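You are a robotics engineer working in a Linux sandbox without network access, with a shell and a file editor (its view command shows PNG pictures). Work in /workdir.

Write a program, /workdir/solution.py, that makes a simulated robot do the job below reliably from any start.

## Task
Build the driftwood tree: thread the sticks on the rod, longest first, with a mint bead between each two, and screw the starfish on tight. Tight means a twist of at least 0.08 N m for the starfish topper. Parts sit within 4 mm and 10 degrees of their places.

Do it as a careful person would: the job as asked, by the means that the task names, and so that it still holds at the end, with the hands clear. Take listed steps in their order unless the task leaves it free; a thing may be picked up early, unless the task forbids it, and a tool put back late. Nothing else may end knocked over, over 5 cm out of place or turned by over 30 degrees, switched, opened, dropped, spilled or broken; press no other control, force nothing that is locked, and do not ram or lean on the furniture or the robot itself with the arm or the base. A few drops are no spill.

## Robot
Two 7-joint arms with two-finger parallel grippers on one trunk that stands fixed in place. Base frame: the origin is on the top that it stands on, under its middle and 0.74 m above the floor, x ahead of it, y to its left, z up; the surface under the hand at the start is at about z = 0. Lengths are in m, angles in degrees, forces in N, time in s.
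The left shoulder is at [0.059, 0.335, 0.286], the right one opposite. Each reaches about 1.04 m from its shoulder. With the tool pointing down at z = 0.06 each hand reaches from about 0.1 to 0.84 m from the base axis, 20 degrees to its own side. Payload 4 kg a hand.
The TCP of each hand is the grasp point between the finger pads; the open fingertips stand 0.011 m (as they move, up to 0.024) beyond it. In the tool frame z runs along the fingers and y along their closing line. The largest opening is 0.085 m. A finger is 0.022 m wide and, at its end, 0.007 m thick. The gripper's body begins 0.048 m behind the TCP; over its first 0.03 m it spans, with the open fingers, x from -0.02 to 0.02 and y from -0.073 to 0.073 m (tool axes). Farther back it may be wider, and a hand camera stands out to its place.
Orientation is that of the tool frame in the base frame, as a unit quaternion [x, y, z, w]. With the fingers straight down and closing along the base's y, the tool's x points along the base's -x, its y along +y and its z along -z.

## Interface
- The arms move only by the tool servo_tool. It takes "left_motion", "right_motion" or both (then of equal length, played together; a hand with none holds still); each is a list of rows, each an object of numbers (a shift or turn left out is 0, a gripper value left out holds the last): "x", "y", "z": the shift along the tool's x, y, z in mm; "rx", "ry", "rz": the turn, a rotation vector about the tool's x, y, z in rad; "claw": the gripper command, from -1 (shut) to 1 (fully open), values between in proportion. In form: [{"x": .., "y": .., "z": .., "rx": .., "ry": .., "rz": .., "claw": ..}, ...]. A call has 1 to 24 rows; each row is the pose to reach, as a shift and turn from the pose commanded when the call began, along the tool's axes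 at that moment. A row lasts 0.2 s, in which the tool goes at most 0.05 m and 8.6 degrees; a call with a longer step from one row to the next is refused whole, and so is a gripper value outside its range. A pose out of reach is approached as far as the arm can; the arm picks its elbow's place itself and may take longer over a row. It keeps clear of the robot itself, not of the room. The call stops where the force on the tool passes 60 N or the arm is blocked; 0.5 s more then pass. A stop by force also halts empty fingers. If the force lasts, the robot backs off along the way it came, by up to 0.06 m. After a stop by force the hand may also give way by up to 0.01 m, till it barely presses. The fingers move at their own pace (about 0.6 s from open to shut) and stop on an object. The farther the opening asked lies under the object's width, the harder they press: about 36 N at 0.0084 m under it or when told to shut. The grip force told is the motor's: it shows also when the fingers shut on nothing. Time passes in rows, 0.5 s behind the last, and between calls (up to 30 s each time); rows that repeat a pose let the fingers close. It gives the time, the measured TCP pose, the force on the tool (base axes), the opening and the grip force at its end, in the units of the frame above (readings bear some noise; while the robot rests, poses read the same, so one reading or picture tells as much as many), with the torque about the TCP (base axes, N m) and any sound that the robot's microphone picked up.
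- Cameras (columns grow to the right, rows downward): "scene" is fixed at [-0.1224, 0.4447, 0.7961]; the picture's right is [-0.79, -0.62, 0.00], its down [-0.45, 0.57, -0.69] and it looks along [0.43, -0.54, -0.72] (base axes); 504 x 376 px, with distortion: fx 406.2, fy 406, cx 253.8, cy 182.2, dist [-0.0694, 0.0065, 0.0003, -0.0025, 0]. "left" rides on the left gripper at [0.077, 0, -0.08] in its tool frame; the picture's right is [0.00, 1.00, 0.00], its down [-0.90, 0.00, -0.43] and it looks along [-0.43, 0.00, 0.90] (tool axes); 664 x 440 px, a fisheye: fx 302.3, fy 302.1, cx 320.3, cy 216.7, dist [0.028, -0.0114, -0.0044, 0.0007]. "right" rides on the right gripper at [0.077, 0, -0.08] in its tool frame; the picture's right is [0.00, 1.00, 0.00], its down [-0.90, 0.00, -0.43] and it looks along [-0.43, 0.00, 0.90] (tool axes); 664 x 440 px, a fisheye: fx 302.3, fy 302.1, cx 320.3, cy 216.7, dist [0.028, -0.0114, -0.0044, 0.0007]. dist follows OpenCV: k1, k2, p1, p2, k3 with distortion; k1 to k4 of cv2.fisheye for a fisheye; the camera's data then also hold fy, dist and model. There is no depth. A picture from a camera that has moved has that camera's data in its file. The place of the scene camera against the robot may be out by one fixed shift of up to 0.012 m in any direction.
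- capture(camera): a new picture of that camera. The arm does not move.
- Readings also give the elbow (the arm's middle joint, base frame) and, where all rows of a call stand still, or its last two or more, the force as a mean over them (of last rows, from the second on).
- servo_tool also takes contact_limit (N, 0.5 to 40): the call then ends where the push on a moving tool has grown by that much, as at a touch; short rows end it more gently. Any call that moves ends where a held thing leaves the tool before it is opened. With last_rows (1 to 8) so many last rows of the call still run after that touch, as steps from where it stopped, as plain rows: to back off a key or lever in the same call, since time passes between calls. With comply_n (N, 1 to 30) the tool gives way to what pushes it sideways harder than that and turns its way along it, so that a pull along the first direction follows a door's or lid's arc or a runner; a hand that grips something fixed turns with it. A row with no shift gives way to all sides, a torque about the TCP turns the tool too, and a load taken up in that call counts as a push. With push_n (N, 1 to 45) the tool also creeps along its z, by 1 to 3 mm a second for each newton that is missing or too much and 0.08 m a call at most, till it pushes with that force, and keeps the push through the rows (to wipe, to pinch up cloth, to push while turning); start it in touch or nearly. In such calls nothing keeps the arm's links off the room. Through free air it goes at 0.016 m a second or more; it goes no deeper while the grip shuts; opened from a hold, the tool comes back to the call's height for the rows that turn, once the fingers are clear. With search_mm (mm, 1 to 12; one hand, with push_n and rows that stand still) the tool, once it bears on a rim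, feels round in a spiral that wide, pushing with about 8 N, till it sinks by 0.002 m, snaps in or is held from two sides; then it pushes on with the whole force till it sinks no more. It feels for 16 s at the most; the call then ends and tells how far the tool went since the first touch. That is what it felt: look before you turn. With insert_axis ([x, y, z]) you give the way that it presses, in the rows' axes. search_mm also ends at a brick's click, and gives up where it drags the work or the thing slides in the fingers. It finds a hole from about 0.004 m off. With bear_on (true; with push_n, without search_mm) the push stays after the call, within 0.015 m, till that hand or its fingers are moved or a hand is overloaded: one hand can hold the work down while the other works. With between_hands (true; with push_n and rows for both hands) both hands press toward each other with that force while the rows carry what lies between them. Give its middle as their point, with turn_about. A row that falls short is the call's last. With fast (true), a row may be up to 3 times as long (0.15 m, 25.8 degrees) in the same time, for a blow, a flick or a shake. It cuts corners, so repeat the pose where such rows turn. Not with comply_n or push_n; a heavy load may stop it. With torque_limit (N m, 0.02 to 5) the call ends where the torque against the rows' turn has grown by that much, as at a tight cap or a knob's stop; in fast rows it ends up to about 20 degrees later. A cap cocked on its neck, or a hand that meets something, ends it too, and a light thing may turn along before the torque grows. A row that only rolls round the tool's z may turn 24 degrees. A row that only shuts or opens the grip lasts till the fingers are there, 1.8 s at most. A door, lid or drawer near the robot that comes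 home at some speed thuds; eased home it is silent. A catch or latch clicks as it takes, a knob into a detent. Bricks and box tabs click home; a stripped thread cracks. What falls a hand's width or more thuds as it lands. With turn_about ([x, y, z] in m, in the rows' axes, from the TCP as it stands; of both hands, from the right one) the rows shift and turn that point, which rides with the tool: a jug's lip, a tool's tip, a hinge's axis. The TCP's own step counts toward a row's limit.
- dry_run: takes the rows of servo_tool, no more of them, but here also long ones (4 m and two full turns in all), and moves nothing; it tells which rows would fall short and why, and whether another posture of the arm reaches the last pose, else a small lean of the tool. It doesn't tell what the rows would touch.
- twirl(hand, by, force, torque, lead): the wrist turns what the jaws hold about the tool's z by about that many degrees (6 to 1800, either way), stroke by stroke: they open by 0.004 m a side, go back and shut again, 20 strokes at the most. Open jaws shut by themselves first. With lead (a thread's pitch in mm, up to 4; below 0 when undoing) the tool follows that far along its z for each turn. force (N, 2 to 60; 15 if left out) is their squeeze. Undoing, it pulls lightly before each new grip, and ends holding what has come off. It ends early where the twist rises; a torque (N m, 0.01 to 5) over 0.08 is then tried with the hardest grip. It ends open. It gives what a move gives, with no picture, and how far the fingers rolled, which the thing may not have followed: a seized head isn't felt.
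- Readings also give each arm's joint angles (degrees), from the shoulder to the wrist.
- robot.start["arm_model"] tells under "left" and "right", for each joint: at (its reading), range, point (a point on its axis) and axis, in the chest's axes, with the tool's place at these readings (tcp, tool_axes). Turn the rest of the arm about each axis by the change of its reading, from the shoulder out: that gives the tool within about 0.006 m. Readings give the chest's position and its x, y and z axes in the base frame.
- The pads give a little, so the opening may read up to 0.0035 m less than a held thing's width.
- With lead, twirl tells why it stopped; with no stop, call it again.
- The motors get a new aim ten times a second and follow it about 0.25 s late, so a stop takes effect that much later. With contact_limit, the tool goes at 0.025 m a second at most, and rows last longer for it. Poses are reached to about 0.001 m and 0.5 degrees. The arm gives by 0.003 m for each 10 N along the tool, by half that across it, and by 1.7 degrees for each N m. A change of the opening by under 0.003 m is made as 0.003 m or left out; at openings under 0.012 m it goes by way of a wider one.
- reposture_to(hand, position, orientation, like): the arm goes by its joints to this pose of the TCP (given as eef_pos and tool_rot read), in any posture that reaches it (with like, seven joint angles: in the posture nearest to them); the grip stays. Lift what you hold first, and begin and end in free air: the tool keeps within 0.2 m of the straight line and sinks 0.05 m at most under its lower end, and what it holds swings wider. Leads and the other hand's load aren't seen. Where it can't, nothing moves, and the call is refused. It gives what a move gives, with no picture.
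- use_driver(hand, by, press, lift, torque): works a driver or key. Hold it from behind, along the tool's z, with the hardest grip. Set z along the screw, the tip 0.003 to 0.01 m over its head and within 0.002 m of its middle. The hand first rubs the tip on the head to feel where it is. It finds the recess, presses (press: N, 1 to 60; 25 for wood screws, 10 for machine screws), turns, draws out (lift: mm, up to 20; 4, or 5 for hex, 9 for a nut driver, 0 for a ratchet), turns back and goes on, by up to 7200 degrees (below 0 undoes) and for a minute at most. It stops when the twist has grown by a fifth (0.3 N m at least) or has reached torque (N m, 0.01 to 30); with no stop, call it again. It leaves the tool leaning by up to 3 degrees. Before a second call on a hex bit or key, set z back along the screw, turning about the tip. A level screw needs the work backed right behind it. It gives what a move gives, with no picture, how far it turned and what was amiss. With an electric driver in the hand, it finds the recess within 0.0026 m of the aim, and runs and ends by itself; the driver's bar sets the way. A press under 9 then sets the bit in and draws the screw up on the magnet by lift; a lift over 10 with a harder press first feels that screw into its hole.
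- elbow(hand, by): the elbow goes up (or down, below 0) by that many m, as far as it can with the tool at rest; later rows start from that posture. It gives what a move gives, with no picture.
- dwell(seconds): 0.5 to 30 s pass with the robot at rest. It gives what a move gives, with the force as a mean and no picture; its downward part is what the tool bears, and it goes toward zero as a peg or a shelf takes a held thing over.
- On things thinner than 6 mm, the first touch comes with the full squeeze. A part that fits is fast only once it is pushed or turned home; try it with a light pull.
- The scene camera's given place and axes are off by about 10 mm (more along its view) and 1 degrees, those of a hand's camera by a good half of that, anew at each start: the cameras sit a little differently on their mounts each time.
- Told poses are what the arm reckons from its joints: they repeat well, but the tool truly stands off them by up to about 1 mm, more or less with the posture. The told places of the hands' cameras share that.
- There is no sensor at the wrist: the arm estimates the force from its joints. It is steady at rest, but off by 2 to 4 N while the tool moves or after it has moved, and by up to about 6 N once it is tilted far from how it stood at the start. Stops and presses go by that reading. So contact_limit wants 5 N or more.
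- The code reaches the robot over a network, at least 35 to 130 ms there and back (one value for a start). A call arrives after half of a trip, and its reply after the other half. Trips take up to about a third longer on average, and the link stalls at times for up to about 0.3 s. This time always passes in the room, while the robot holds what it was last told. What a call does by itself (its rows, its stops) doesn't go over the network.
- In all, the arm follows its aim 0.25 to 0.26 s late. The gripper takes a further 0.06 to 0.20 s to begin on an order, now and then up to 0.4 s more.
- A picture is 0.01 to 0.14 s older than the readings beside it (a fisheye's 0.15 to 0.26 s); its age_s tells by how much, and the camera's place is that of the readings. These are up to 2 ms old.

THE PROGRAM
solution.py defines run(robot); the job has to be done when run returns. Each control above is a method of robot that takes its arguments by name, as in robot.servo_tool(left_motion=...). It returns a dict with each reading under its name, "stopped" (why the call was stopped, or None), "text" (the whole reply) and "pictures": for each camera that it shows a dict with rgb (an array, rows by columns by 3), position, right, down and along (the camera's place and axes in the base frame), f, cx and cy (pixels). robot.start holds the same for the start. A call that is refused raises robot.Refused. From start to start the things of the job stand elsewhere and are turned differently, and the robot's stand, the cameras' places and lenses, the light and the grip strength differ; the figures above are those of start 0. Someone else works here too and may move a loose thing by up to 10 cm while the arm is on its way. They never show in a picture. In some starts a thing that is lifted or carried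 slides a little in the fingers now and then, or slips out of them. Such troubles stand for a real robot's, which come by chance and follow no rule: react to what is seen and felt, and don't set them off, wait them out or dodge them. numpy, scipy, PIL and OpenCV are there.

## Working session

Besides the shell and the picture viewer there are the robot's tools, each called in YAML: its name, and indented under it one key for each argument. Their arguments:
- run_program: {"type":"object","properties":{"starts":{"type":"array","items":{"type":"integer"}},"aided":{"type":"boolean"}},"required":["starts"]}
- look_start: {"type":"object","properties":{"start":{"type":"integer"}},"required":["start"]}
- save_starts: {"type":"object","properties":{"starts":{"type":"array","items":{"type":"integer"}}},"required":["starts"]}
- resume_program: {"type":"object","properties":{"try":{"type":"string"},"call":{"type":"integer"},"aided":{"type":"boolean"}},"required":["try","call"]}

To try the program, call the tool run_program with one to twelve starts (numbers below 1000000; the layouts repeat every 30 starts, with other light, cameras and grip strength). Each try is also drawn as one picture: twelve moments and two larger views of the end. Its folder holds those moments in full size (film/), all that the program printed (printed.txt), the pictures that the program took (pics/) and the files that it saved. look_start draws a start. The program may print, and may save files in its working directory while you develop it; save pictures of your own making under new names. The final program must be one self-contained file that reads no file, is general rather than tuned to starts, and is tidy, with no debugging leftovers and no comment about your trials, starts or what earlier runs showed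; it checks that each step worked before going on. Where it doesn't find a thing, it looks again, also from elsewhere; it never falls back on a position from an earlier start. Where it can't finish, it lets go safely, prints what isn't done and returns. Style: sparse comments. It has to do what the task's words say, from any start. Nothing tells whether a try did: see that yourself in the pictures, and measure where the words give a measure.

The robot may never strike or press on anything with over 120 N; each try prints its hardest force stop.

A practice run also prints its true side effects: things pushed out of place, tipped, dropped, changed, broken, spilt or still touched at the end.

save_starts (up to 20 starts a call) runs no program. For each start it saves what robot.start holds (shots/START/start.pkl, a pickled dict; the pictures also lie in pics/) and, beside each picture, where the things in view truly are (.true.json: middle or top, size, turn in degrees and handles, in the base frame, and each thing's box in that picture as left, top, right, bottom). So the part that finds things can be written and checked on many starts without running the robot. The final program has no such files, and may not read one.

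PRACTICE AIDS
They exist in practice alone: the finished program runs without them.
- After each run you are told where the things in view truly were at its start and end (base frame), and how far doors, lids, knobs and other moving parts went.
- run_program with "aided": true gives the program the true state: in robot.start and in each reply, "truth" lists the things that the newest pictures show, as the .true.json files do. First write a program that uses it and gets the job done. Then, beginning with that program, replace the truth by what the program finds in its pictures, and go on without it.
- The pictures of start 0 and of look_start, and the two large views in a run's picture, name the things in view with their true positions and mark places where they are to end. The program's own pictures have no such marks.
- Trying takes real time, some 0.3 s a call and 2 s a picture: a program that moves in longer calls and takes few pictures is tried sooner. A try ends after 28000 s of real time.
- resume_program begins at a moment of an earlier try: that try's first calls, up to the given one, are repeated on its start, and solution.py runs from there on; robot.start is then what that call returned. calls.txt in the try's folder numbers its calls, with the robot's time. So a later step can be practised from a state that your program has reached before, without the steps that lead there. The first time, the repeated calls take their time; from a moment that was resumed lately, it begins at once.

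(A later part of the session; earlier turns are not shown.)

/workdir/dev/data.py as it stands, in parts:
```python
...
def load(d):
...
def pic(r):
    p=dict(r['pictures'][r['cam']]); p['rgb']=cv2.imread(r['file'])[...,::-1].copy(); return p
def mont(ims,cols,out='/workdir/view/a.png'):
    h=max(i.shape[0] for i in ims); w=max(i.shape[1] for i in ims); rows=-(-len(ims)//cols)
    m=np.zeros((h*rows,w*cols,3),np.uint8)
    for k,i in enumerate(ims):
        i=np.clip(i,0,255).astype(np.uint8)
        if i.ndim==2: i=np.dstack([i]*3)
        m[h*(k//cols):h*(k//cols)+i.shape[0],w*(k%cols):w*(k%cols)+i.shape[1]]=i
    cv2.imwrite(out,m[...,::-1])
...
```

```bash
cd /workdir && cat src/e_job.py src/z_debug.py
```

```text
@dataclass
class Grasp:
    """A way to take a part: a point of the tool meets a point of the part (in its axes)."""
    arm: Arm
    part: Part
    yaw: float
    lean: float
    tool_point: np.ndarray
    width: float
    slack: float = 0.014
    part_point: tuple = (0.0, 0.0, 0.0)
    roll: float = 0.0

    @property
    def pose(self):
        return pose_with(self.tool_point, self.part.centre + self.part.axes @ self.part_point,
                         self.yaw, self.lean, self.roll)


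def pad_point(lean, width, rise):
    """A point between the pads that lies a given rise above their lowest corner."""
    angle = np.radians(abs(lean))
    x = 0.0045 * abs(lean) / 36
    z = finger_tip(width) - (rise - (PAD_HALF - x) * np.sin(angle)) / np.cos(angle)
    return np.array([np.copysign(x, lean), 0.0, z])


def leans_for(depth):
    """Leans at which the rod passes the hand when a part's middle is this far down it."""
    if depth > 0.108:
        return (36, 40)
    return (26, 36, 40) if depth > 0.05 else (12, 26, 36, 40)


def upright_pose(load, place, yaw):
    """The pose that stands what the hand holds upright on a place."""
    axes = turned(yaw) @ load.axes.T
    return pose_from(place - axes @ load.bottom, axes)


def column(pose, height):
    return np.array([shifted(pose, UP * height * share) for share in (0, 0.2, 0.5, 1)])


def merit(gaps, rooms, enough=0.015):
    if gaps.min() < 0.001 or rooms.min() < 0:
        return -np.inf
    return 2 * min(gaps.min() / enough, 1) + min(rooms.min() / 25, 1)


class Job:
    def __init__(self, robot):
        self.link = Link(robot)
        self.arms = [Arm(self.link, name) for name in SIDES]
        self.bench = Bench(self.arms)

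    # Looking

    def look(self, arm):
        return arm.look().balance(self.bench.middle)

    def find_bench(self):
        for arm in self.arms:
            x, y, z = arm.pose[:3]
            arm.line(np.array([x, y, max(z, 0.35), 15 * arm.side, 0, 0]))
        for x, y, z in ((0.33, 0.22, 0.36), (0.36, 0.17, 0.42), (0.3, 0.27, 0.44)):
            views = []
            for arm in self.arms:
                arm.line(np.array([x, y * arm.side, z, 90 * arm.side, -25, 0]))
                arm.raise_elbow()
                views.append(arm.look())
            feet = [foot for foot in map(find_foot, views) if foot is not None]
            if feet:
                self.bench.middle = np.mean(feet, 0)[:2]
                views = [view.balance(self.bench.middle) for view in views]
                self.bench.leaflet = find_leaflet(views, self.bench.middle)
                return views
        raise Trouble("the slate foot is nowhere to be seen")

    def circle_rod(self, arm):
        self.clear_for(arm)
        views = []
        for yaw, lean, way in ((70, -15, -90), (110, -25, 0), (140, -8, 180), (190, -15, 90)):
            place = np.r_[self.bench.middle, ROD_TOP + 0.135] + 0.015 * heading(way * arm.side)
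            self.bench.travel(arm, pose_with(CAMERA_AT, place, yaw * arm.side, lean))
            views.append(self.look(arm))
        return views

    def get_bearings(self):
        views = self.find_bench()
        for arm in reversed(self.arms):
            views += self.circle_rod(arm)
            calibrate(arm, [view for view in views if view.arm is arm])
            self.bench.middle = arm.rod.copy()
        self.bench.leaflet = find_leaflet(views, self.bench.middle)
        self.take_stock(views)

    def take_stock(self, views):
        bench = self.bench
        sightings = [(view, part) for view in views
                     for part in flat_parts(view, bench.middle, bench.middle - [0.02, 0], 0.19, 0.44)]
        sightings.sort(key=lambda s: (not s[1].sure, -unit(s[0].origin - s[1].centre)[2]))
        star = find_star(views, bench.middle, bench.leaflet)
        bench.loose = [star] if star else []
        for _, part in sightings:
            taken = [other.box for other in bench.loose] + bench.tree() + [bench.leaflet]
            if box_gaps(np.r_[part.centre, 0.004][None, None], taken)[0] > 0:
                bench.loose.append(part)
        TRACE("stock", self)

    def look_round(self, turn):
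        views = []
        for arm in self.arms:
            self.clear_for(arm)
            place = np.r_[self.bench.middle + [0.05 - 0.02 * (turn % 2), (0.17 - 0.05 * (turn % 3)) * arm.side], 0.45]
            self.bench.travel(arm, pose_with(CAMERA_AT, place, (90 + 30 * (turn % 3)) * arm.side, -25))
            arm.open(0.085)
            views.append(self.look(arm))
        self.take_stock(views)

    # Moving

    def park(self, arm):
        goal = np.array([0.38, self.bench.middle[1] + 0.45 * arm.side, 0.26, 90 * arm.side, 0, 0])
        if np.linalg.norm(arm.pose[:3] - goal[:3]) > 0.02:
            self.bench.travel(arm, goal)
            arm.raise_elbow()

    def clear_for(self, arm):
        self.park(self.bench.other(arm))

    def grasp_merit(self, grasp):
        bench = self.bench
        boxes = bench.foot() + bench.tree() + bench.surroundings(but=grasp.part)
        own_side = grasp.arm.side * (grasp.part.centre[1] - bench.middle[1]) > 0
        balls = hand_balls(grasp.width + grasp.slack)
        return merit(*bench.leeway(grasp.arm, column(grasp.pose, 0.07), balls, boxes)) + 0.5 * own_side

    def find_again(self, view, part):
        if part.kind == "starfish":
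            found, misfit = standing_star([star_sight(view, part.centre)], part.centre, part.bottom[2])
            print("  star misfit", round(misfit, 2))
            near = [found] if misfit < 0.6 else []
        else:
            near = flat_parts(view, self.bench.middle, part.centre[:2], 0.02, 0.02, part.size[0])
        for found in near:
            if found.kind == part.kind and np.linalg.norm(found.centre - part.centre) < 0.01:
                return found
        raise Trouble(f"the {part.kind} is no longer where it was")

    def pick(self, grasp):
        arm, part = grasp.arm, grasp.part
        self.clear_for(arm)
        hover = shifted(grasp.pose, UP * 0.07)
        arm.open(grasp.width + grasp.slack)
        self.bench.travel(arm, hover)
        found = self.find_again(self.look(arm), part)
        TRACE("found", self, arm, found)
        if part.kind != "bead":
            grasp.yaw += wrap(found.yaw - part.yaw, 180)
        part.centre, part.axes = found.centre, turned(grasp.yaw)
        try:
            arm.line(shifted(grasp.pose, UP * (part.size[2] + 0.003)), stride=0.02)
            arm.line(shifted(grasp.pose, UP * 0.004), stride=0.005, contact_limit=8)
            arm.line(grasp.pose, stride=0.0015, contact_limit=8)
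            view = self.look(arm)
            if part.kind == "starfish":
                TRACE("again", self, arm, self.find_again(view, part))
            else:
                hole = hole_near(view, part, 0.004)
                if hole is None or abs(hole - part.top)[2] > 0.0018:
                    raise Trouble(f"the {part.kind} is no longer where it was")
                print("  at grasp", np.round((hole - part.top) * 1000, 1), np.round((view.pose - grasp.pose)[:3] * 1000, 1))
                part.centre = part.centre + hole - part.top
            arm.shut()
            print("  shut", arm.width)
            if abs(arm.width - grasp.width) > 0.005:
                arm.open(grasp.width + grasp.slack)
                raise Trouble(f"the fingers missed the {part.kind}")
        except Trouble:
            arm.line(hover)
            raise
        arm.load = part.in_tool(view.pose)
        arm.load.centre[1] = 0
        self.bench.loose.remove(part)
        self.check_load(arm)
        if arm.line(hover, stride=0.015):
            raise Trouble(f"the {part.kind} did not come up")

    def check_load(self, arm):
        view = self.look(arm)
        held = arm.load.in_room(view.pose)
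        if held.kind != "starfish":
            hole = hole_near(view, held, 0.008)
            if hole is None:
                raise Trouble(f"the {held.kind} does not sit well in the fingers")
            print("  hole moved", np.round((hole - held.top) @ turned(view.pose[3]) * 1000, 1), arm.width)
            held.centre += hole - held.top
            arm.load = held.in_tool(view.pose)
        TRACE("held", self, arm, held)

    def put_down(self, arm):
        bench = self.bench
        boxes = bench.foot() + bench.tree() + bench.surroundings()
        balls = np.r_[hand_balls(arm.width + 0.014), arm.load.balls]
        spots = grid([*bench.middle, BOARD_TOP], 0.1, 0.3, 0.025).reshape(-1, 3)
        free = box_gaps(np.c_[spots + UP * 0.03, np.zeros(len(spots))][:, None], boxes)
        poses = [upright_pose(arm.load, spot, yaw) for spot in spots[np.argsort(-free)[:40]] for yaw in range(0, 360, 30)]
        goal = max(poses, key=lambda pose: merit(*bench.leeway(arm, column(pose, 0.06), balls, boxes), enough=0.04)
                   - 2 * np.linalg.norm(pose[:2] - arm.pose[:2]))
        bench.travel(arm, shifted(goal, UP * 0.06))
        arm.line(shifted(goal, UP * 0.015), stride=0.015)
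        arm.line(shifted(goal, -UP * 0.001), stride=0.0015, contact_limit=6)
        arm.open(arm.width + 0.014)
        arm.load = None
        arm.line(shifted(goal, UP * 0.08))

    # Building

    def plan_layer(self, parts, seat, fan):
        """The best grasp of one of the parts, and the hand's yaw at the rod."""
        bench = self.bench
        _, width, height = parts[0].size
        ends = np.arange(0, 360, 15) if fan is None else np.array([90, 270]) + fan
        options = []
        for arm, lean in itertools.product(self.arms, leans_for(ROD_TOP - seat - height / 2)):
            point = pad_point(lean, width, height / 2 - 0.0013)
            lows = [pose_with(point, [*arm.rod, seat + height / 2], yaw, lean) for yaw in ends]
            at_rod = np.array([merit(*bench.leeway(arm, column(low, ROD_TOP + 0.03 - seat), hand_balls(width + 0.014),
                                                   bench.surroundings()), enough=0.03) for low in lows])
            for part in parts:
                for yaw in ends if fan is None else (part.yaw, part.yaw + 180):
                    grasp = Grasp(arm, part, yaw, lean, point, width)
                    scores = at_rod - abs(wrap(ends - yaw)) / 300 - lean / 100
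                    options.append((self.grasp_merit(grasp) + scores.max(), grasp, ends[scores.argmax()]))
        score, grasp, yaw = max(options, key=lambda option: option[0])
        if score == -np.inf:
            raise Trouble(f"no hand can get at the {parts[0].kind}")
        print("plan", len(bench.stack), grasp.part.kind, round(score, 2), grasp.arm.name, np.round([grasp.yaw, grasp.lean, yaw]), self.link.state["time"])
        return grasp, yaw

    def add_layer(self):
        bench = self.bench
        level, is_bead = divmod(len(bench.stack), 2)
        seat = FOOT_TOP + sum(part.size[2] for part in bench.stack)
        parts = [part for part in bench.loose if part.size[0] == (BEAD_WIDTH if is_bead else STICK_LENGTHS[level])]
        if not parts:
            raise Trouble("the next part is not in view")
        grasp, yaw = self.plan_layer(parts, seat, None if is_bead else FAN[level])
        arm = grasp.arm
        self.pick(grasp)

        def at(z):
            return upright_pose(arm.load, np.r_[arm.rod, z], yaw)
        bench.travel(arm, at(ROD_TOP + 0.025))
        arm.line(at(ROD_TOP + 0.012), stride=0.008)
        self.check_load(arm)
        arm.line(at(ROD_TOP + 0.003), stride=0.003, contact_limit=6)
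        stopped = arm.line(at(ROD_TOP - 0.008), stride=0.001, contact_limit=6)
        print("  enter", stopped and stopped[:70], np.round((arm.pose - at(ROD_TOP))[:3] * 1000, 1), arm.reading("wrist_force"))
        if stopped:
            self.check_load(arm)
            arm.servo([{}] * 3, push_n=5, search_mm=6, insert_axis=(tool_axes(arm.pose).T @ -UP).tolist())
            off = (arm.pose - at(ROD_TOP))[:3]
            print("  search", np.round(off @ turned(yaw) * 1000, 1), arm.reading("wrist_force"))
            if off[2] > -0.015:
                arm.line(at(ROD_TOP + 0.025))
                raise Trouble("no hole")
            arm.load.centre -= tool_axes(arm.pose).T @ (off * [1, 1, 0])
        stopped = arm.line(at(seat + 0.004), stride=0.008, contact_limit=10)
        print("  slide", stopped and stopped[:70], np.round((arm.pose - at(seat))[:3] * 1000, 1), arm.reading("wrist_force"), arm.width)
        stopped = arm.line(at(seat), stride=0.001, contact_limit=6)
        print("  seat", stopped and stopped[:70], np.round((arm.pose - at(seat))[:3] * 1000, 1), arm.reading("wrist_force"), arm.width)
        arm.open(grasp.width + grasp.slack)
        top = at(ROD_TOP + 0.025)
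        bench.stack.append(arm.load.in_room(at(seat)))
        arm.load = None
        arm.line(top)

    def twist(self, arm):
        return self.link.call("dwell", seconds=0.6)[arm.name + "_torque"][2]

    def top_off(self):
        bench = self.bench
        stars = [p for p in bench.loose if p.kind == "starfish" and p.axes[2, 2] > 0.97]
        grasps = [Grasp(arm, star, star.yaw + turn, 0, np.zeros(3), STAR_SIZE[1], slack=0.01)
                  for star in stars for arm in self.arms for turn in (0, 180)]
        grasp = max(grasps, key=self.grasp_merit, default=None)
        if not grasp or self.grasp_merit(grasp) == -np.inf:
            raise Trouble("no star grasp")
        arm = grasp.arm
        print("plan star", arm.name, round(grasp.yaw), self.grasp_merit(grasp))
        self.pick(grasp)

        def at(z):
            return upright_pose(arm.load, np.r_[arm.rod, z], 90 * arm.side)
        bench.travel(arm, at(ROD_TOP + 0.025))
        arm.line(at(ROD_TOP + 0.012), stride=0.008)
        self.check_load(arm)
        arm.line(at(ROD_TOP + 0.002), stride=0.003, contact_limit=6)
        stopped = arm.line(at(ROD_TOP - 0.0055), stride=0.0007, contact_limit=6)
        print("  enter", stopped and stopped[:70], np.round((arm.pose - at(ROD_TOP))[:3] * 1000, 1), arm.reading("wrist_force"))
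        TRACE("held", self, arm, arm.load.in_room(arm.pose))
        arm.load = None
        count = 18 if arm.side < 0 else 8
        for stroke in range(12):
            stopped = arm.servo([{"rz": np.radians(7.5 * i), "z": i / 48} for i in range(1, count + 1)], torque_limit=0.45)
            a = self.twist(arm)
            f = arm.reading("wrist_force")
            arm.open(0.08)
            b = self.twist(arm)
            print("  stroke", stroke, bool(stopped), round(a - b, 2), np.round(arm.pose * [1000, 1000, 1000, 1, 1, 1], 1), f, arm.reading("joint angles")[6])
            if a - b > 0.15 and stopped:
                break
            arm.servo([{"rz": -np.radians(20 * i)} for i in range(1, 10)])
            arm.shut()
            count = 24
        arm.line(shifted(arm.pose, UP * 0.08))
        self.look(arm)

    def insist(self, step):
        for turn in range(4):
            try:
                return step()
            except Trouble as trouble:
                print("TROUBLE", trouble, self.link.robot.count)
                last = trouble
            for arm in self.arms:
                if arm.load is not None and arm.width > 0.008:
                    self.put_down(arm)
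                arm.load = None
            self.look_round(turn)
        raise last

    def run(self):
        self.get_bearings()
        while len(self.bench.stack) < 2 * len(STICK_LENGTHS) - 1:
            self.insist(self.add_layer)
        self.insist(self.top_off)
        for arm in self.arms:
            self.park(arm)
        print("done")


def run(robot):
    Job(robot).run()


import pickle, traceback
class Spy:
    def __init__(s, robot):
        s.r = robot; s.start = robot.start; s.Refused = robot.Refused; s.count = 0; s.log = []
        s.seen = robot.start.get("truth", []); s.everything = list(s.seen)
        s.keep("start", {}, robot.start)
    def keep(s, name, kw, o):
        rec = {k: v for k, v in o.items() if k != "pictures"}
        rec["pictures"] = {c: {k: v for k, v in p.items() if k != "rgb"} for c, p in o.get("pictures", {}).items()}
        rec.update(wall=time.time(), n=s.count, call=name, args=kw, where=[f.name for f in traceback.extract_stack()[-9:-2]])
        s.log.append(rec)
    def __getattr__(s, name):
        def f(**kw):
            s.count += 1
            o = getattr(s.r, name)(**kw)
            s.keep(name, kw, o)
            if name == "capture":
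                s.seen = o.get("truth", []); s.everything += s.seen
            for l in o.get("text", "").split("\n"):
                if l.startswith("heard"): print("   #%d" % s.count, l)
            return o
        return f
def TRACE(what, job, arm=None, part=None):
    spy = job.link.robot
    if what == "stock":
        print("  #%d stock" % spy.count, " ".join("%s%d(%d,%d%s)" % (p.kind[:3], p.size[0] * 1000, *(p.centre[:2] - job.bench.middle) * 1000, "" if p.axes[2, 2] > 0.97 else ",T%d" % np.degrees(np.arccos(p.axes[2, 2]))) for p in sorted(job.bench.loose, key=lambda p: p.size[0])))
        return
    T = [t for t in spy.log[-1].get("truth", []) if part.kind in t["name"]]
    feet = [t for t in spy.everything if "foot" in t["name"]]
    if not T or not feet:
        return
    t = min(T, key=lambda t: np.linalg.norm(t["centre"] - part.centre))
    e = (t["centre"] - part.centre + np.r_[arm.rod - feet[0]["centre"][:2], 0]) @ turned(arm.pose[3])
    print("  #%d %s: true-est" % (spy.count, what), np.round(e * 1000, 1), "yaw", "-" if part.kind == "bead" else round(wrap(t["yaw"] - part.yaw, 180)), "tilt", t["tilt"])
_run = run
def run(robot):
    np.set_printoptions(suppress=True, linewidth=200)
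    spy = Spy(robot)
    import io, contextlib
    buf = io.StringIO()
    try:
        with contextlib.redirect_stdout(buf):
            try:
                _run(spy)
            except Exception:
                print("CRASH", traceback.format_exc())
    finally:
        pickle.dump(spy.log, open("log.pkl", "wb"))
        open("out.txt", "w").write(buf.getvalue())
        print("\n".join(l[:150] for l in buf.getvalue().split("\n")[-3:]))
```

run_program:
  starts: [61,63,64,66]
  aided: true

```text
start 61: the program ran to its end; ended at 283 s after 136 calls; force stops 0; side effects: none; picture: runs/017_start61/film.png
truly, at the start (base frame, m): driftwood stick middle [0.243, 0.245, 0.019], turned -88.0 degrees; mint barrel bead middle [0.308, -0.155, 0.02], turned -90.0 degrees; driftwood stick middle [0.187, -0.185, 0.019], turned -92.0 degrees; mint barrel bead middle [0.308, -0.21, 0.02], turned -90.0 degrees; driftwood stick middle [0.359, 0.235, 0.019], turned -93.0 degrees; mint barrel bead middle [0.308, -0.265, 0.02], turned -90.0 degrees; driftwood stick middle [0.183, 0.23, 0.019], turned -87.0 degrees; mint barrel bead middle [0.376, -0.167, 0.02], turned -179.0 degrees; driftwood stick middle [0.248, -0.205, 0.019], turned -86.0 degrees; mint barrel bead middle [0.363, -0.24, 0.02], turned -90.0 degrees; driftwood stick middle [0.301, 0.18, 0.019], turned -93.0 degrees; starfish topper middle [0.382, 0.032, 0.044], turned -72.0 degrees; driftwood tree leaflet middle [0.536, 0.041, 0.133], turned -90.0 degrees; slate tree foot middle [0.268, 0.03, 0.115], turned -90.0 degrees; driftwood project board middle [0.268, 0.03, 0.011], turned -90.0 degrees
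truly, at the end (base frame, m): driftwood stick middle [0.268, 0.031, 0.059], turned -83.0 degrees; mint barrel bead middle [0.267, 0.031, 0.073], turned -112.0 degrees; driftwood stick middle [0.187, -0.185, 0.019], turned -92.0 degrees; mint barrel bead middle [0.308, -0.21, 0.02], turned -90.0 degrees; driftwood stick middle [0.359, 0.235, 0.019], turned -93.0 degrees; mint barrel bead middle [0.308, -0.265, 0.02], turned -90.0 degrees; driftwood stick middle [0.183, 0.23, 0.019], turned -87.0 degrees; mint barrel bead middle [0.376, -0.167, 0.02], turned -179.0 degrees; driftwood stick middle [0.248, -0.205, 0.019], turned -86.0 degrees; mint barrel bead middle [0.363, -0.24, 0.02], turned -90.0 degrees; driftwood stick middle [0.301, 0.18, 0.019], turned -93.0 degrees; starfish topper middle [0.382, 0.032, 0.044], turned -72.0 degrees; slate tree foot middle [0.268, 0.03, 0.115], turned -90.0 degrees; driftwood project board middle [0.268, 0.03, 0.011], turned -90.0 degrees; driftwood tree leaflet middle [0.536, 0.041, 0.133], turned -90.0 degrees
<run_path>.Trouble: no hand can get at the stick

start 63: the program ran to its end; ended at 278 s after 134 calls; force stops 0; side effects: none; picture: runs/017_start63/film.png
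truly, at the start (base frame, m): driftwood stick middle [0.293, 0.195, 0.019], turned -88.0 degrees; mint barrel bead middle [0.358, -0.205, 0.02], turned -90.0 degrees; driftwood stick middle [0.237, -0.235, 0.019], turned -92.0 degrees; mint barrel bead middle [0.358, -0.26, 0.02], turned -90.0 degrees; driftwood stick middle [0.409, 0.185, 0.019], turned -93.0 degrees; mint barrel bead middle [0.371, -0.332, 0.02], turned 2.0 degrees; driftwood stick middle [0.233, 0.18, 0.019], turned -87.0 degrees; mint barrel bead middle [0.413, -0.23, 0.02], turned -90.0 degrees; driftwood stick middle [0.298, -0.255, 0.019], turned -86.0 degrees; mint barrel bead middle [0.401, -0.289, 0.02], turned -169.0 degrees; driftwood stick middle [0.351, 0.13, 0.019], turned -93.0 degrees; starfish topper middle [0.43, -0.117, 0.044], turned 176.0 degrees; driftwood tree leaflet middle [0.574, -0.038, 0.133], turned -90.0 degrees; slate tree foot middle [0.318, -0.02, 0.115], turned -90.0 degrees; driftwood project board middle [0.318, -0.02, 0.011], turned -90.0 degrees
truly, at the end (base frame, m): driftwood stick middle [0.318, -0.02, 0.059], turned -82.0 degrees; mint barrel bead middle [0.359, -0.173, 0.02], turned -96.0 degrees; driftwood stick middle [0.237, -0.235, 0.019], turned -92.0 degrees; mint barrel bead middle [0.358, -0.26, 0.02], turned -90.0 degrees; driftwood stick middle [0.409, 0.185, 0.019], turned -93.0 degrees; mint barrel bead middle [0.371, -0.332, 0.02], turned 2.0 degrees; driftwood stick middle [0.233, 0.18, 0.019], turned -87.0 degrees; mint barrel bead middle [0.413, -0.23, 0.02], turned -90.0 degrees; driftwood stick middle [0.298, -0.255, 0.019], turned -86.0 degrees; mint barrel bead middle [0.401, -0.289, 0.02], turned -169.0 degrees; driftwood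 stick middle [0.351, 0.13, 0.019], turned -93.0 degrees; starfish topper middle [0.43, -0.117, 0.044], turned 176.0 degrees; slate tree foot middle [0.318, -0.02, 0.115], turned -90.0 degrees; driftwood tree leaflet middle [0.574, -0.038, 0.133], turned -90.0 degrees; driftwood project board middle [0.318, -0.02, 0.011], turned -90.0 degrees
<run_path>.Trouble: the bead is no longer where it was

start 64: the program ran to its end; ended at 225 s after 118 calls; force stops 0; side effects: none; picture: runs/017_start64/film.png
truly, at the start (base frame, m): driftwood stick middle [0.243, 0.245, 0.019], turned -88.0 degrees; mint barrel bead middle [0.308, -0.155, 0.02], turned -90.0 degrees; driftwood stick middle [0.187, -0.185, 0.019], turned -92.0 degrees; mint barrel bead middle [0.312, -0.22, 0.02], turned -146.0 degrees; driftwood stick middle [0.359, 0.235, 0.019], turned -93.0 degrees; mint barrel bead middle [0.308, -0.265, 0.02], turned -90.0 degrees; driftwood stick middle [0.183, 0.23, 0.019], turned -87.0 degrees; mint barrel bead middle [0.379, -0.186, 0.02], turned -177.0 degrees; driftwood stick middle [0.248, -0.205, 0.019], turned -86.0 degrees; mint barrel bead middle [0.363, -0.24, 0.02], turned -90.0 degrees; driftwood stick middle [0.301, 0.18, 0.019], turned -93.0 degrees; starfish topper middle [0.381, -0.11, 0.044], turned 15.0 degrees; driftwood tree leaflet middle [0.532, 0.046, 0.133], turned -90.0 degrees; slate tree foot middle [0.268, 0.03, 0.115], turned -90.0 degrees; driftwood project board middle [0.268, 0.03, 0.011], turned -90.0 degrees
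truly, at the end (base frame, m): driftwood stick middle [0.267, 0.03, 0.059], turned -82.0 degrees; mint barrel bead middle [0.264, -0.07, 0.02], turned -87.0 degrees; driftwood stick middle [0.187, -0.185, 0.019], turned -92.0 degrees; mint barrel bead middle [0.312, -0.22, 0.02], turned -146.0 degrees; driftwood stick middle [0.359, 0.235, 0.019], turned -93.0 degrees; mint barrel bead middle [0.308, -0.265, 0.02], turned -90.0 degrees; driftwood stick middle [0.183, 0.23, 0.019], turned -87.0 degrees; mint barrel bead middle [0.268, 0.029, 0.073], turned 177.0 degrees; driftwood stick middle [0.248, -0.205, 0.019], turned -86.0 degrees; mint barrel bead middle [0.363, -0.24, 0.02], turned -90.0 degrees; driftwood stick middle [0.301, 0.18, 0.019], turned -93.0 degrees; starfish topper middle [0.381, -0.11, 0.044], turned 15.0 degrees; slate tree foot middle [0.268, 0.03, 0.115], turned -90.0 degrees; driftwood project board middle [0.268, 0.03, 0.011], turned -90.0 degrees; driftwood tree leaflet middle [0.532, 0.046, 0.133], turned -90.0 degrees
<run_path>.Trouble: no hand can get at the stick

start 66: the program ran to its end; ended at 226 s after 119 calls; force stops 0; side effects: none; picture: runs/017_start66/film.png
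truly, at the start (base frame, m): driftwood stick middle [0.243, 0.245, 0.019], turned -88.0 degrees; mint barrel bead middle [0.308, -0.155, 0.02], turned -90.0 degrees; driftwood stick middle [0.187, -0.185, 0.019], turned -92.0 degrees; mint barrel bead middle [0.308, -0.21, 0.02], turned -90.0 degrees; driftwood stick middle [0.359, 0.235, 0.019], turned -93.0 degrees; mint barrel bead middle [0.308, -0.265, 0.02], turned -90.0 degrees; driftwood stick middle [0.183, 0.23, 0.019], turned -87.0 degrees; mint barrel bead middle [0.363, -0.18, 0.02], turned -90.0 degrees; driftwood stick middle [0.248, -0.205, 0.019], turned -86.0 degrees; mint barrel bead middle [0.365, -0.231, 0.02], turned 77.0 degrees; driftwood stick middle [0.301, 0.18, 0.019], turned -93.0 degrees; starfish topper middle [0.365, 0.029, 0.044], turned 173.0 degrees; driftwood tree leaflet middle [0.523, 0.046, 0.133], turned -88.0 degrees; slate tree foot middle [0.268, 0.03, 0.115], turned -90.0 degrees; driftwood project board middle [0.268, 0.03, 0.011], turned -90.0 degrees
truly, at the end (base frame, m): driftwood stick middle [0.267, 0.03, 0.059], turned -112.0 degrees; mint barrel bead middle [0.308, -0.155, 0.02], turned -90.0 degrees; driftwood stick middle [0.187, -0.185, 0.019], turned -92.0 degrees; mint barrel bead middle [0.308, -0.21, 0.02], turned -90.0 degrees; driftwood stick middle [0.359, 0.235, 0.019], turned -93.0 degrees; mint barrel bead middle [0.308, -0.265, 0.02], turned -90.0 degrees; driftwood stick middle [0.183, 0.23, 0.019], turned -87.0 degrees; mint barrel bead middle [0.269, 0.031, 0.215], turned -19.0 degrees; driftwood stick middle [0.248, -0.205, 0.019], turned -86.0 degrees; mint barrel bead middle [0.365, -0.231, 0.02], turned 77.0 degrees; driftwood stick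 middle [0.301, 0.18, 0.019], turned -93.0 degrees; starfish topper middle [0.365, 0.029, 0.044], turned 173.0 degrees; slate tree foot middle [0.268, 0.03, 0.115], turned -90.0 degrees; driftwood project board middle [0.268, 0.03, 0.011], turned -90.0 degrees; driftwood tree leaflet middle [0.523, 0.046, 0.133], turned -88.0 degrees
<run_path>.Trouble: no hand can get at the stick
```

```bash
cd /workdir && for s in 61 63 64 66; do echo "== $s"; grep -v '^  File\|^    ' runs/017_start$s/out.txt | cut -c1-260; done; cat dev/lg.py dev/ed.py
```

```text
== 61
star miss 0.08 0.07   #25 stock bea22(40,-183) bea22(40,-238) bea22(108,-195) bea22(95,-268) bea22(41,-293) sta54(114,2) sti65(32,150) sti90(-19,-233) sti115(-85,200) sti140(90,205) sti165(-79,-213) sti190(-24,215)
plan 0 stick 4.51 left [93. 36. 98.] 43.2
  #28 found: true-est [0.2 0.  0.5] yaw -2 tilt 0
  at grasp [0.  0.2 0.5] [-0.1 -0.7  1.4]
  shut 0.0239
  hole moved [0.3 0.1 1.1] 0.0239
  #34 held: true-est [-0.4 -0.1 -0.1] yaw -2 tilt 0
  hole moved [-0.7 -0.  -2.4] 0.0239
  #38 held: true-est [-3.   0.5  0.2] yaw -1 tilt 0
  enter stopped in row 9 (left hand): the force on the tool changed by as much [-0.2 -0.2 -0.4] [-1.  -1.6  3. ]
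  hole moved [ 0.   0.1 -0. ] 0.0239
  #41 held: true-est [-2.2 -0.   0.8] yaw -1 tilt 0
  search [  3.7  -0.3 -70.2] [-1.4  0.1  0.4]
  slide None [0.2 0.1 4.7] [-0.4 -1.2  0.2] 0.0239
  seat None [ 0.  -0.2 -0.2] [ 0.  -1.4 -0.1] 0.0239
plan 1 bead 6.14 right [120  36 120] 97.5
  #52 found: true-est [2.  0.1 0. ] yaw - tilt 0
  at grasp [-0.5 -0.2  0.4] [ 0.1 -0.4 -0.8]
  shut 0.0217
  hole moved [-0.7 -6.7 -2.7] 0.0217
  #58 held: true-est [3.3 6.2 2.4] yaw - tilt 0
  hole moved [ 0.1 -0.2  0.4] 0.0217
  #62 held: true-est [2.7 6.6 1.1] yaw - tilt 0
  enter stopped in row 9 (right hand): the force on the tool changed by as muc [ 0.1 -0.3 -1.2] [-0.4 -1.2  2.7]
  hole moved [ 0.  -0.1  0. ] 0.0217
  #65 held: true-est [2.4 7.2 1.3] yaw - tilt 0
  search [-4.4  9.9 -7.2] [ 2.5 -4.7  3.5]
TROUBLE no hole 67
star miss 0.09 0.08   #81 stock bea22(73,-128) bea22(108,-195) bea22(40,-238) bea22(95,-268) bea22(40,-293) sta54(115,2) sti65(32,150) sti90(-19,-233) sti115(-85,200) sti140(89,205) sti165(-79,-214)
plan 1 bead 6.14 right [105  36 105] 173.7
  #85 found: true-est [3.3 1.6 2. ] yaw - tilt 24
  at grasp [-0.3  0.1  0.9] [-0.  -0.2  0.2]
  shut 0.0224
  hole moved [0.3 0.1 1.3] 0.0224
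  #91 held: true-est [ 2.4 -0.3  0.3] yaw - tilt 20
  hole moved [-0. -0. -0.] 0.0224
  #95 held: true-est [2.3 0.5 0.9] yaw - tilt 19
  enter stopped in row 7 (right hand): the force on the tool changed by as muc [0.5 0.3 1.1] [ 0.8 -0.2  0.8]
  hole moved [0.1 0.1 0.4] 0.0224
  #98 held: true-est [ 2.1 -0.6 -0.2] yaw - tilt 16
  search [ -1.8   1.2 -64.7] [2.7 1.  0.8]
  slide None [-0.2 -0.5  4.4] [2.4 0.1 0.2] 0.0217
  seat None [ 0.3 -0.   0.1] [ 1.9 -1.4  1.3] 0.0217
TROUBLE no hand can get at the stick 103
star miss 0.09 0.08   #112 stock bea22(108,-195) bea22(40,-238) bea22(96,-268) bea22(40,-293) sta54(115,2) sti65(32,149) sti90(-19,-234) sti115(-85,199) sti140(89,204) sti165(-79,-213)
TROUBLE no hand can get at the stick 112
star miss 0.12 0.11   #120 stock bea22(109,-195) bea22(40,-238) bea22(40,-293) sta54(115,2) sti65(33,149) sti90(-19,-233) sti115(-85,200) sti140(90,205) sti165(-79,-213)
TROUBLE no hand can get at the stick 120
star miss 0.09 0.07   #128 stock bea22(109,-195) bea22(96,-268) bea22(40,-239) bea22(39,-295) sta54(115,2) sti65(33,150) sti90(-19,-234) sti115(-85,200) sti140(90,207) sti165(-79,-213)
TROUBLE no hand can get at the stick 128
star miss 0.09 0.07   #136 stock bea22(41,-238) bea22(109,-195) bea22(96,-268) bea22(41,-293) sta54(115,2) sti65(33,149) sti90(-19,-233) sti115(-85,199) sti140(89,205) sti165(-79,-213)
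CRASH Traceback (most recent call last):
<run_path>.Trouble: no hand can get at the stick

== 63
star miss 0.13 0.12   #26 stock bea22(39,-185) bea22(39,-241) bea22(95,-211) bea22(82,-270) bea22(52,-313) sta54(111,-97) sti65(32,149) sti90(-20,-235) sti115(-85,199) sti140(90,204) sti165(-80,-215) sti190(-25,214)
plan 0 stick 4.55 right [93. 36. 98.] 47.7
  #32 found: true-est [ 0.1 -0.9  0.5] yaw -2 tilt 0
  at grasp [-0.   0.2  0.8] [-0.7  0.8 -0.1]
  shut 0.0239
  hole moved [-0.   0.  -0.2] 0.0239
  #38 held: true-est [-0.1 -0.4 -0.1] yaw -1 tilt 0
  hole moved [-0.3 -0.3 -1.2] 0.0239
  #42 held: true-est [-1.   0.  -0.2] yaw 0 tilt 2
  enter None [-0.1 -0.1 -7.5] [-0.5 -0.9 -0.8]
  slide None [0.1 0.  4.1] [-0.2  0.  -0.3] 0.0239
  seat None [0.2 0.1 0.5] [ 0.3 -0.7  3.2] 0.0239
plan 1 bead 6.14 right [120  36 120] 104.0
  #51 found: true-est [ 0.5 -0.4  0. ] yaw - tilt 0
  at grasp [-0.   0.1  0.6] [-0.3  1.1 -0.8]
  shut 0.0216
  hole moved [ 1.5 -5.7  6.6] 0.0216
  #57 held: true-est [-0.1  5.  -7.4] yaw - tilt 0
  hole moved [-1.  -1.2 -7.3] 0.0216
  #61 held: true-est [-0.3  6.8  2.4] yaw - tilt 0
  enter stopped in row 9 (right hand): the force on the tool changed by as muc [ 0.5 -0.3 -1.6] [-0.5 -1.7  0.7]
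  hole moved [-1.4 -2.9 -6.1] 0.0216
  #64 held: true-est [1.4 9.7 8.1] yaw - tilt 0
  search [-10.6   1.3 -14.4] [ 0.  -1.4  0.1]
TROUBLE no hole 66
star miss 0.12 0.11   #80 stock bea22(41,-153) bea22(95,-210) bea22(39,-240) bea22(82,-269) bea22(52,-313) sta54(112,-97) sti65(33,149) sti90(-20,-235) sti115(-84,200) sti140(90,204) sti165(-79,-215)
plan 1 bead 6.14 right [105  36 105] 166.5
  #84 found: true-est [ 0.6 -0.5  0. ] yaw - tilt 0
TROUBLE the bead is no longer where it was 89
star miss 0.12 0.11   #98 stock bea22(41,-153) bea22(95,-210) bea22(40,-240) bea22(83,-269) bea22(52,-312) sta54(112,-97) sti65(33,150) sti90(-20,-235) sti115(-84,200) sti140(90,205) sti165(-79,-214)
plan 1 bead 6.14 right [105  36 105] 200.7
  #101 found: true-est [ 0.7 -0.4  0. ] yaw - tilt 0
TROUBLE the bead is no longer where it was 106
star miss 0.13 0.1   #116 stock bea22(41,-153) bea22(95,-211) bea22(39,-241) bea22(83,-270) bea22(53,-311) sta54(112,-97) sti65(33,150) sti90(-19,-236) sti115(-84,200) sti140(90,204) sti165(-79,-215)
plan 1 bead 6.14 right [105  36 105] 239.6
  #119 found: true-est [ 1.  -0.8  0. ] yaw - tilt 0
TROUBLE the bead is no longer where it was 124
star miss 0.12 0.11   #134 stock bea22(41,-153) bea22(39,-240) bea22(94,-210) bea22(82,-269) bea22(52,-313) sta54(112,-97) sti65(33,149) sti90(-20,-235) sti115(-85,199) sti140(90,204) sti165(-79,-215)
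CRASH Traceback (most recent call last):
<run_path>.Trouble: the bead is no longer where it was

== 64
star miss 0.1 0.07   #25 stock bea22(44,-250) bea22(41,-185) bea22(111,-216) bea22(95,-270) bea22(40,-294) sta54(114,-139) sti65(33,149) sti90(-19,-234) sti115(-85,199) sti140(90,205) sti165(-79,-214) sti190(-25,214)
plan 0 stick 4.47 left [93. 36. 98.] 43.5
  #28 found: true-est [ 0.1 -0.1  0.5] yaw -2 tilt 0
  at grasp [0.  0.2 0.7] [-0.4 -1.1  0.3]
  shut 0.024
  hole moved [0.1 0.2 0.2] 0.024
  #34 held: true-est [-0.1  0.3 -0.3] yaw -2 tilt 0
  hole moved [-0.  -0.2  0. ] 0.024
  #38 held: true-est [-0.1  0.1 -0.9] yaw -1 tilt 0
  enter None [ 0.3 -0.3 -8.4] [-1.3  1.5 -3.5]
  slide stopped in row 2 (left hand): the force on the tool changed by as much [  0.7  -0.3 155.4] [-1.6  0.5 -2.1] 0.024
  seat stopped in row 5 (left hand): the force on the tool changed by as much [  0.7  -0.3 155.4] [-1.4  0.5 -1.8] 0.024
plan 1 bead 6.14 right [120  36 120] 82.4
  #50 found: true-est [ 1.8 -1.7  0. ] yaw - tilt 0
TROUBLE the bead is no longer where it was 55
star miss 0.11 0.08   #64 stock bea22(111,-216) bea22(44,-249) bea22(-2,-99) bea22(95,-270) bea22(40,-294) sta54(114,-140) sti65(32,150) sti90(-19,-234) sti115(-84,200) sti140(89,205) sti165(-79,-214)
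plan 1 bead 6.14 right [105  36 105] 121.9
  #68 found: true-est [ 1.9 -1.3  0. ] yaw - tilt 0
  at grasp [-0.   0.3  1.1] [ 0.1 -0.3 -0.7]
  shut 0.0216
  hole moved [ 0.   0.5 -0. ] 0.0216
  #74 held: true-est [ 0.7 -1.5 -1.1] yaw - tilt 1
  hole moved [ 0.2 -0.2  1. ] 0.0216
  #78 held: true-est [-0.9 -0.9 -0.1] yaw - tilt 2
   #79 heard: thud
  enter None [-0.   0.3 -8. ] [-1.   2.7  1.5]
  slide None [-1.   0.1  4.8] [0.2 3.  1.6] 0.0216
  seat stopped in row 5 (right hand): the force on the tool changed by as muc [-0.6  0.3  1. ] [-1.   3.3  1.5] 0.0216
TROUBLE no hand can get at the stick 84
star miss 0.12 0.08   #94 stock bea22(44,-250) bea22(-2,-99) bea22(95,-270) bea22(40,-295) sta54(114,-140) sti65(33,149) sti90(-19,-234) sti115(-85,200) sti140(90,205) sti165(-79,-214)
TROUBLE no hand can get at the stick 94
star miss 0.1 0.07   #102 stock bea22(-2,-99) bea22(44,-249) bea22(95,-270) bea22(40,-294) sta54(114,-140) sti65(32,150) sti90(-18,-234) sti115(-84,200) sti140(90,205) sti165(-78,-214)
TROUBLE no hand can get at the stick 102
star miss 0.1 0.09   #110 stock bea22(-1,-98) bea22(96,-269) bea22(44,-248) bea22(40,-293) sta54(114,-140) sti65(32,150) sti90(-19,-234) sti115(-84,200) sti140(94,206) sti165(-77,-213)
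TROUBLE no hand can get at the stick 110
star miss 0.11 0.07   #118 stock bea22(44,-250) bea22(-2,-99) bea22(95,-270) bea22(40,-295) sta54(114,-140) sti65(32,150) sti90(-19,-234) sti115(-85,200) sti140(89,205) sti165(-79,-214)
CRASH Traceback (most recent call last):
<run_path>.Trouble: no hand can get at the stick

== 66
star miss 0.14 0.14   #25 stock bea22(94,-209) bea22(39,-184) bea22(39,-239) bea22(96,-260) bea22(39,-294) sta54(97,0) sti65(32,149) sti90(-20,-234) sti115(-84,200) sti140(89,204) sti165(-79,-214) sti190(-24,214)
plan 0 stick 4.28 left [93. 36. 98.] 44.0
  #28 found: true-est [ 0.  -0.6  0.5] yaw -2 tilt 0
  at grasp [0.3 0.2 0.5] [0.9 0.1 0.4]
  shut 0.024
  hole moved [0.  0.  0.1] 0.024
  #34 held: true-est [ 0.   0.3 -0.1] yaw -2 tilt 0
  hole moved [0. 0. 0.] 0.024
  #38 held: true-est [ 0.3 -0.1 -0.2] yaw -2 tilt 0
  enter None [ 0.2 -0.  -7.9] [ 1.1  0.4 -1.4]
  slide stopped in row 2 (left hand): the force on the tool changed by as much [  0.1  -0.4 155.2] [1.4 0.3 0.2] 0.024
  seat stopped in row 4 (left hand): the force on the tool changed by as much [  0.2  -0.4 155.2] [1.6 0.3 0.1] 0.024
plan 1 bead 6.14 right [105  36 105] 83.9
  #50 found: true-est [ 1.  -0.6  0. ] yaw - tilt 0
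  at grasp [-0.   0.2  0.6] [ 0.7 -0.2 -1.1]
  shut 0.0225
  hole moved [0.1 0.3 0.2] 0.0225
  #56 held: true-est [ 0.8 -0.3 -0.8] yaw - tilt 0
   #58 heard: thud
TROUBLE the right hand was stopped: stopped in row 10 (right hand): the held thing left the tool; the commanded pose is now the measured one 58
star miss 0.1 0.1   #67 stock bea22(39,-183) bea22(48,-106) bea22(39,-239) bea22(96,-260) bea22(39,-294) sta54(97,0) sti65(32,149) sti90(-20,-233) sti115(-85,200) sti140(89,204) sti165(-80,-213)
plan 1 bead 6.14 right [135  36 135] 130.3
  #70 found: true-est [ 1.3 -0.4  0. ] yaw - tilt 0
  at grasp [-0.4 -0.2  0.7] [ 0.3  0.4 -0.1]
  shut 0.0225
  hole moved [0.1 0.3 0.3] 0.0225
  #76 held: true-est [ 1.  -0.4 -0.9] yaw - tilt 0
   #78 heard: thud
  hole moved [ 0. -0.  0.] 0.0225
  #80 held: true-est [ 0.  -0.1 -0.5] yaw - tilt 0
  enter None [ 0.2 -0.2 -7.7] [2.2 0.5 2.5]
  slide stopped in row 2 (right hand): the force on the tool changed by as muc [  0.4   0.1 143.4] [2.  0.  2.7] 0.0225
  seat stopped in row 4 (right hand): the force on the tool changed by as muc [  0.5  -0.1 143.4] [2.1 0.  3. ] 0.0225
TROUBLE no hand can get at the stick 86
star miss 0.1 0.1   #95 stock bea22(39,-184) bea22(39,-239) bea22(97,-260) bea22(39,-294) sta54(97,0) sti65(32,150) sti90(-20,-234) sti115(-85,200) sti140(89,204) sti165(-79,-214)
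TROUBLE no hand can get at the stick 95
star miss 0.11 0.1   #103 stock bea22(40,-183) bea22(40,-239) bea22(96,-260) bea22(40,-294) sta54(97,0) sti65(33,150) sti90(-20,-234) sti115(-85,200) sti140(89,204) sti165(-79,-213)
TROUBLE no hand can get at the stick 103
star miss 0.21 0.21   #111 stock bea22(40,-183) bea22(97,-260) bea22(39,-238) bea22(39,-293) sta54(96,0) sti65(32,150) sti90(-20,-233) sti115(-85,200) sti140(89,205) sti165(-79,-213)
TROUBLE no hand can get at the stick 111
star miss 0.16 0.15   #119 stock bea22(39,-184) bea22(40,-239) bea22(96,-260) bea22(39,-294) sta54(97,0) sti65(32,150) sti90(-20,-234) sti115(-85,199) sti140(90,204) sti165(-80,-213)
CRASH Traceback (most recent call last):
<run_path>.Trouble: no hand can get at the stick

import pickle,sys,numpy as np
exec(open('/workdir/src/a_geom.py').read())
np.set_printoptions(suppress=True,linewidth=220,precision=3)
L=pickle.load(open(sys.argv[1]+'/log.pkl','rb')); a,b=int(sys.argv[2]),int(sys.argv[3]); key=sys.argv[4] if len(sys.argv)>4 else None
h='left'
for l in L:
    A=l['args']
    if 'left_motion' in A: h='left'
    if 'right_motion' in A: h='right'
    if not a<=l['n']<=b: continue
    s=f"{l['n']} {l['call'][:5]} {'/'.join(l['where'][-5:-2])}"
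    if h+'_eef_pos' in l:
        p=pose_from(l[h+'_eef_pos'],Rotation.from_quat(l[h+'_tool_rot']).as_matrix())
        s+=f" {h[0]} t{l['time']} n{len(A.get(h+'_motion',[]))} {np.round(p[:3]*1000,1)} {np.round(p[3:]).astype(int)} w{l[h+'_width']*1000:.1f} F{l[h+'_wrist_force']}"
        if key in (None,'J'): s+=f" J{np.round(l[h+'_joint angles']).astype(int)}"
        if l['stopped']: s+=' '+l['stopped'][:90]
        s+=' '+' '.join(x[:110] for x in l['text'].split('\n') if not x.startswith(('left_','right_','chest','time','left joints','right joints','stopped')))
    if key and key!='J':
        for t in l.get('truth',[]):
            if key in t['name'] or key==str(t['size'][0]): s+=f" T{t['centre']} {t['yaw']} {t['tilt']}"
    print(s)
def sub(f,a,b):
    f='/workdir/src/'+f; s=open(f).read(); assert a in s,(f,a); open(f,'w').write(s.replace(a,b))
def rep(f,a,b,new):
    f='/workdir/src/'+f; s=open(f).read(); i=s.index(a); open(f,'w').write(s[:i]+new+(s[s.index(b,i+1):] if b else ''))
A,B,C,D,E,Z='a_geom.py','b_see.py','c_arm.py','d_bench.py','e_job.py','z_debug.py'
```

```bash
cd /workdir && cat dev/data.py; ls runs | tail -30; ls runs/017_start61 runs/017_start61/pics | head -80
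```

```text
import pickle,glob,numpy as np,cv2,os
def load(d):
    L=pickle.load(open(d+'/log.pkl','rb'))
    files=[f for f in sorted(glob.glob(d+'/pics/*.png'),key=lambda f:int(os.path.basename(f).split('_')[0])) if not os.path.basename(f).startswith('000_')]
    caps=[]; last=None
    for l in L:
        if l['call']=='capture':
            c=l['args']['camera']; r=dict(last); r.update({k:v for k,v in l.items() if v is not None}); r['cam']=c
            caps.append(r)
        else: last=l
    assert len(files)==len(caps),(len(files),len(caps))
    for r,f in zip(caps,files): r['file']=f
    return caps
def pic(r):
    p=dict(r['pictures'][r['cam']]); p['rgb']=cv2.imread(r['file'])[...,::-1].copy(); return p
def mont(ims,cols,out='/workdir/view/a.png'):
    h=max(i.shape[0] for i in ims); w=max(i.shape[1] for i in ims); rows=-(-len(ims)//cols)
    m=np.zeros((h*rows,w*cols,3),np.uint8)
    for k,i in enumerate(ims):
        i=np.clip(i,0,255).astype(np.uint8)
        if i.ndim==2: i=np.dstack([i]*3)
        m[h*(k//cols):h*(k//cols)+i.shape[0],w*(k%cols):w*(k%cols)+i.shape[1]]=i
    cv2.imwrite(out,m[...,::-1])
import json
def layout(d):
    s=int(d.rstrip('/').split('start')[-1])%30; T={}
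    for f in glob.glob(f'/workdir/shots/{s}/pics/*.true.json'):
        for t in json.load(open(f))['things']: T[tuple(t['centre'])]=t
    return list(T.values())
def named(T,k): return [t for t in T if k in t['name']]
class FakeArm:
    def __init__(s,name): s.name=name; s.mount=np.zeros(6); s.width=0.085; s.board_tone=np.zeros(3); s.rod=None
def src(*names): return ''.join(open(f).read() for n in names for f in sorted(glob.glob(f'/workdir/src/{n}*.py')))
np.set_printoptions(suppress=True,linewidth=220,precision=2)
003_start18
004_start5
005_start5
006_start5
007_start5
008_start5
009_start5
010_start5
011_start5
012_start20
013_start20
014_start18
015_start0
016_start32
016_start39
016_start41
016_start42
016_start44
016_start48
016_start49
016_start53
016_start57
016_start59
017_start61
017_start63
017_start64
017_start66
runs/017_start61:
calls.txt
film
film.png
log.pkl
out.txt
pics
printed.txt
solution.py

runs/017_start61/pics:
000_left.json
000_left.png
000_right.json
000_right.png
000_scene.json
000_scene.png
006_left.json
006_left.png
009_right.json
009_right.png
012_right.json
012_right.png
015_right.json
015_right.png
017_right.json
017_right.png
020_right.json
020_right.png
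024_left.json
024_left.png
027_left.json
027_left.png
029_left.json
029_left.png
032_left.json
032_left.png
036_left.json
036_left.png
041_left.json
041_left.png
043_left.json
043_left.png
049_left.json
049_left.png
052_left.json
052_left.png
067_right.json
067_right.png
072_right.json
072_right.png
074_right.json
074_right.png
079_right.json
079_right.png
082_right.json
082_right.png
097_left.json
097_left.png
102_right.json
102_right.png
107_right.json
107_right.png
111_right.json
111_right.png
113_right.json
113_right.png
118_right.json
118_right.png
121_right.json
121_right.png
133_left.json
133_left.png
138_right.json
138_right.png
142_left.json
142_left.png
147_right.json
147_right.png
151_left.json
```

```bash
cd /workdir && cat > dev/crop.py <<'E'
import sys; sys.path.insert(0,'/workdir/dev')
from data import *
# usage: crop.py cols half scale cx cy run:n ...
cols,half,scale,cx,cy=int(sys.argv[1]),int(sys.argv[2]),float(sys.argv[3]),int(sys.argv[4]),int(sys.argv[5])
ims=[]; cache={}
for a in sys.argv[6:]:
    d,ns=a.split(':'); d=glob.glob('/workdir/runs/'+d.replace('_','_start'))[0]
    C=cache.setdefault(d,None) or load(d); cache[d]=C
    for n in ns.split(','):
        r=[c for c in C if c['n']==int(n)][0]; im=pic(r)['rgb']
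        if half: im=im[max(0,cy-half):cy+half,max(0,cx-half):cx+half]
        im=cv2.resize(im,None,fx=scale,fy=scale,interpolation=cv2.INTER_CUBIC if scale>1 else cv2.INTER_AREA)
        cv2.putText(im,a.split(':')[0]+'#'+n,(4,14),0,0.5,(255,0,0),1); ims.append(im)
mont(ims,cols)
E
python3 dev/crop.py 4 70 2.5 322 130 017_61:34,38,56,58,62,91 017_63:55,57,61,88 017_64:54,78 017_66:38,56,80,54; python3 dev/lg.py runs/017_start64 38 46 0.19 | cut -c1-250
```

```text
38 captu insist/add_layer/check_load T[0.267, 0.03, 0.236] -83.0 0
39 servo add_layer/line/follow l t75.1 n4 [268.7  19.9 247.1] [98 36  0] w24.0 F[-1.1, -0.2, -1.0]  T[0.267, 0.03, 0.227] -83.0 0
40 servo add_layer/line/follow l t77.8 n11 [268.9  19.1 235.9] [98 36  0] w24.0 F[-1.3, 1.5, -3.5]  T[0.267, 0.029, 0.216] -84.0 0
41 servo add_layer/line/follow l t79.0 n20 [269.3  19.1 233.7] [98 36  0] w24.0 F[-1.6, 0.5, -2.1] stopped in row 2 (left hand): the force on the tool changed by as much as was asked; the c  T[0.267, 0.029, 0.214] -84.0 0
42 servo add_layer/line/follow l t80.5 n23 [269.3  19.1 233.7] [98 36  0] w24.0 F[-1.4, 0.5, -1.8] stopped in row 5 (left hand): the force on the tool changed by as much as was asked; the c  T[0.267, 0.029, 0.214] -84.0 0
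43 servo insist/add_layer/open l t81.4 n1 [269.3  19.  233.6] [98 36  0] w39.2 F[-1.8, 0.0, -2.6]  T[0.267, 0.029, 0.214] -84.0 0
44 servo add_layer/line/follow l t82.4 n2 [268.3  19.9 269.7] [98 36  0] w39.2 F[-1.1, 2.5, -1.4]  T[0.267, 0.029, 0.214] -84.0 0
45 servo park/travel/follow l t86.5 n13 [378.1 480.4 260.1] [90  0  0] w39.2 F[0.8, 0.1, -2.2]  T[0.267, 0.029, 0.214] -84.0 0
46 repos pick/clear_for/park l t93.1 n0 [377.7 480.6 259.9] [90  0  0] w39.2 F[-1.0, -0.3, -1.0]  T[0.267, 0.029, 0.214] -84.0 0
```

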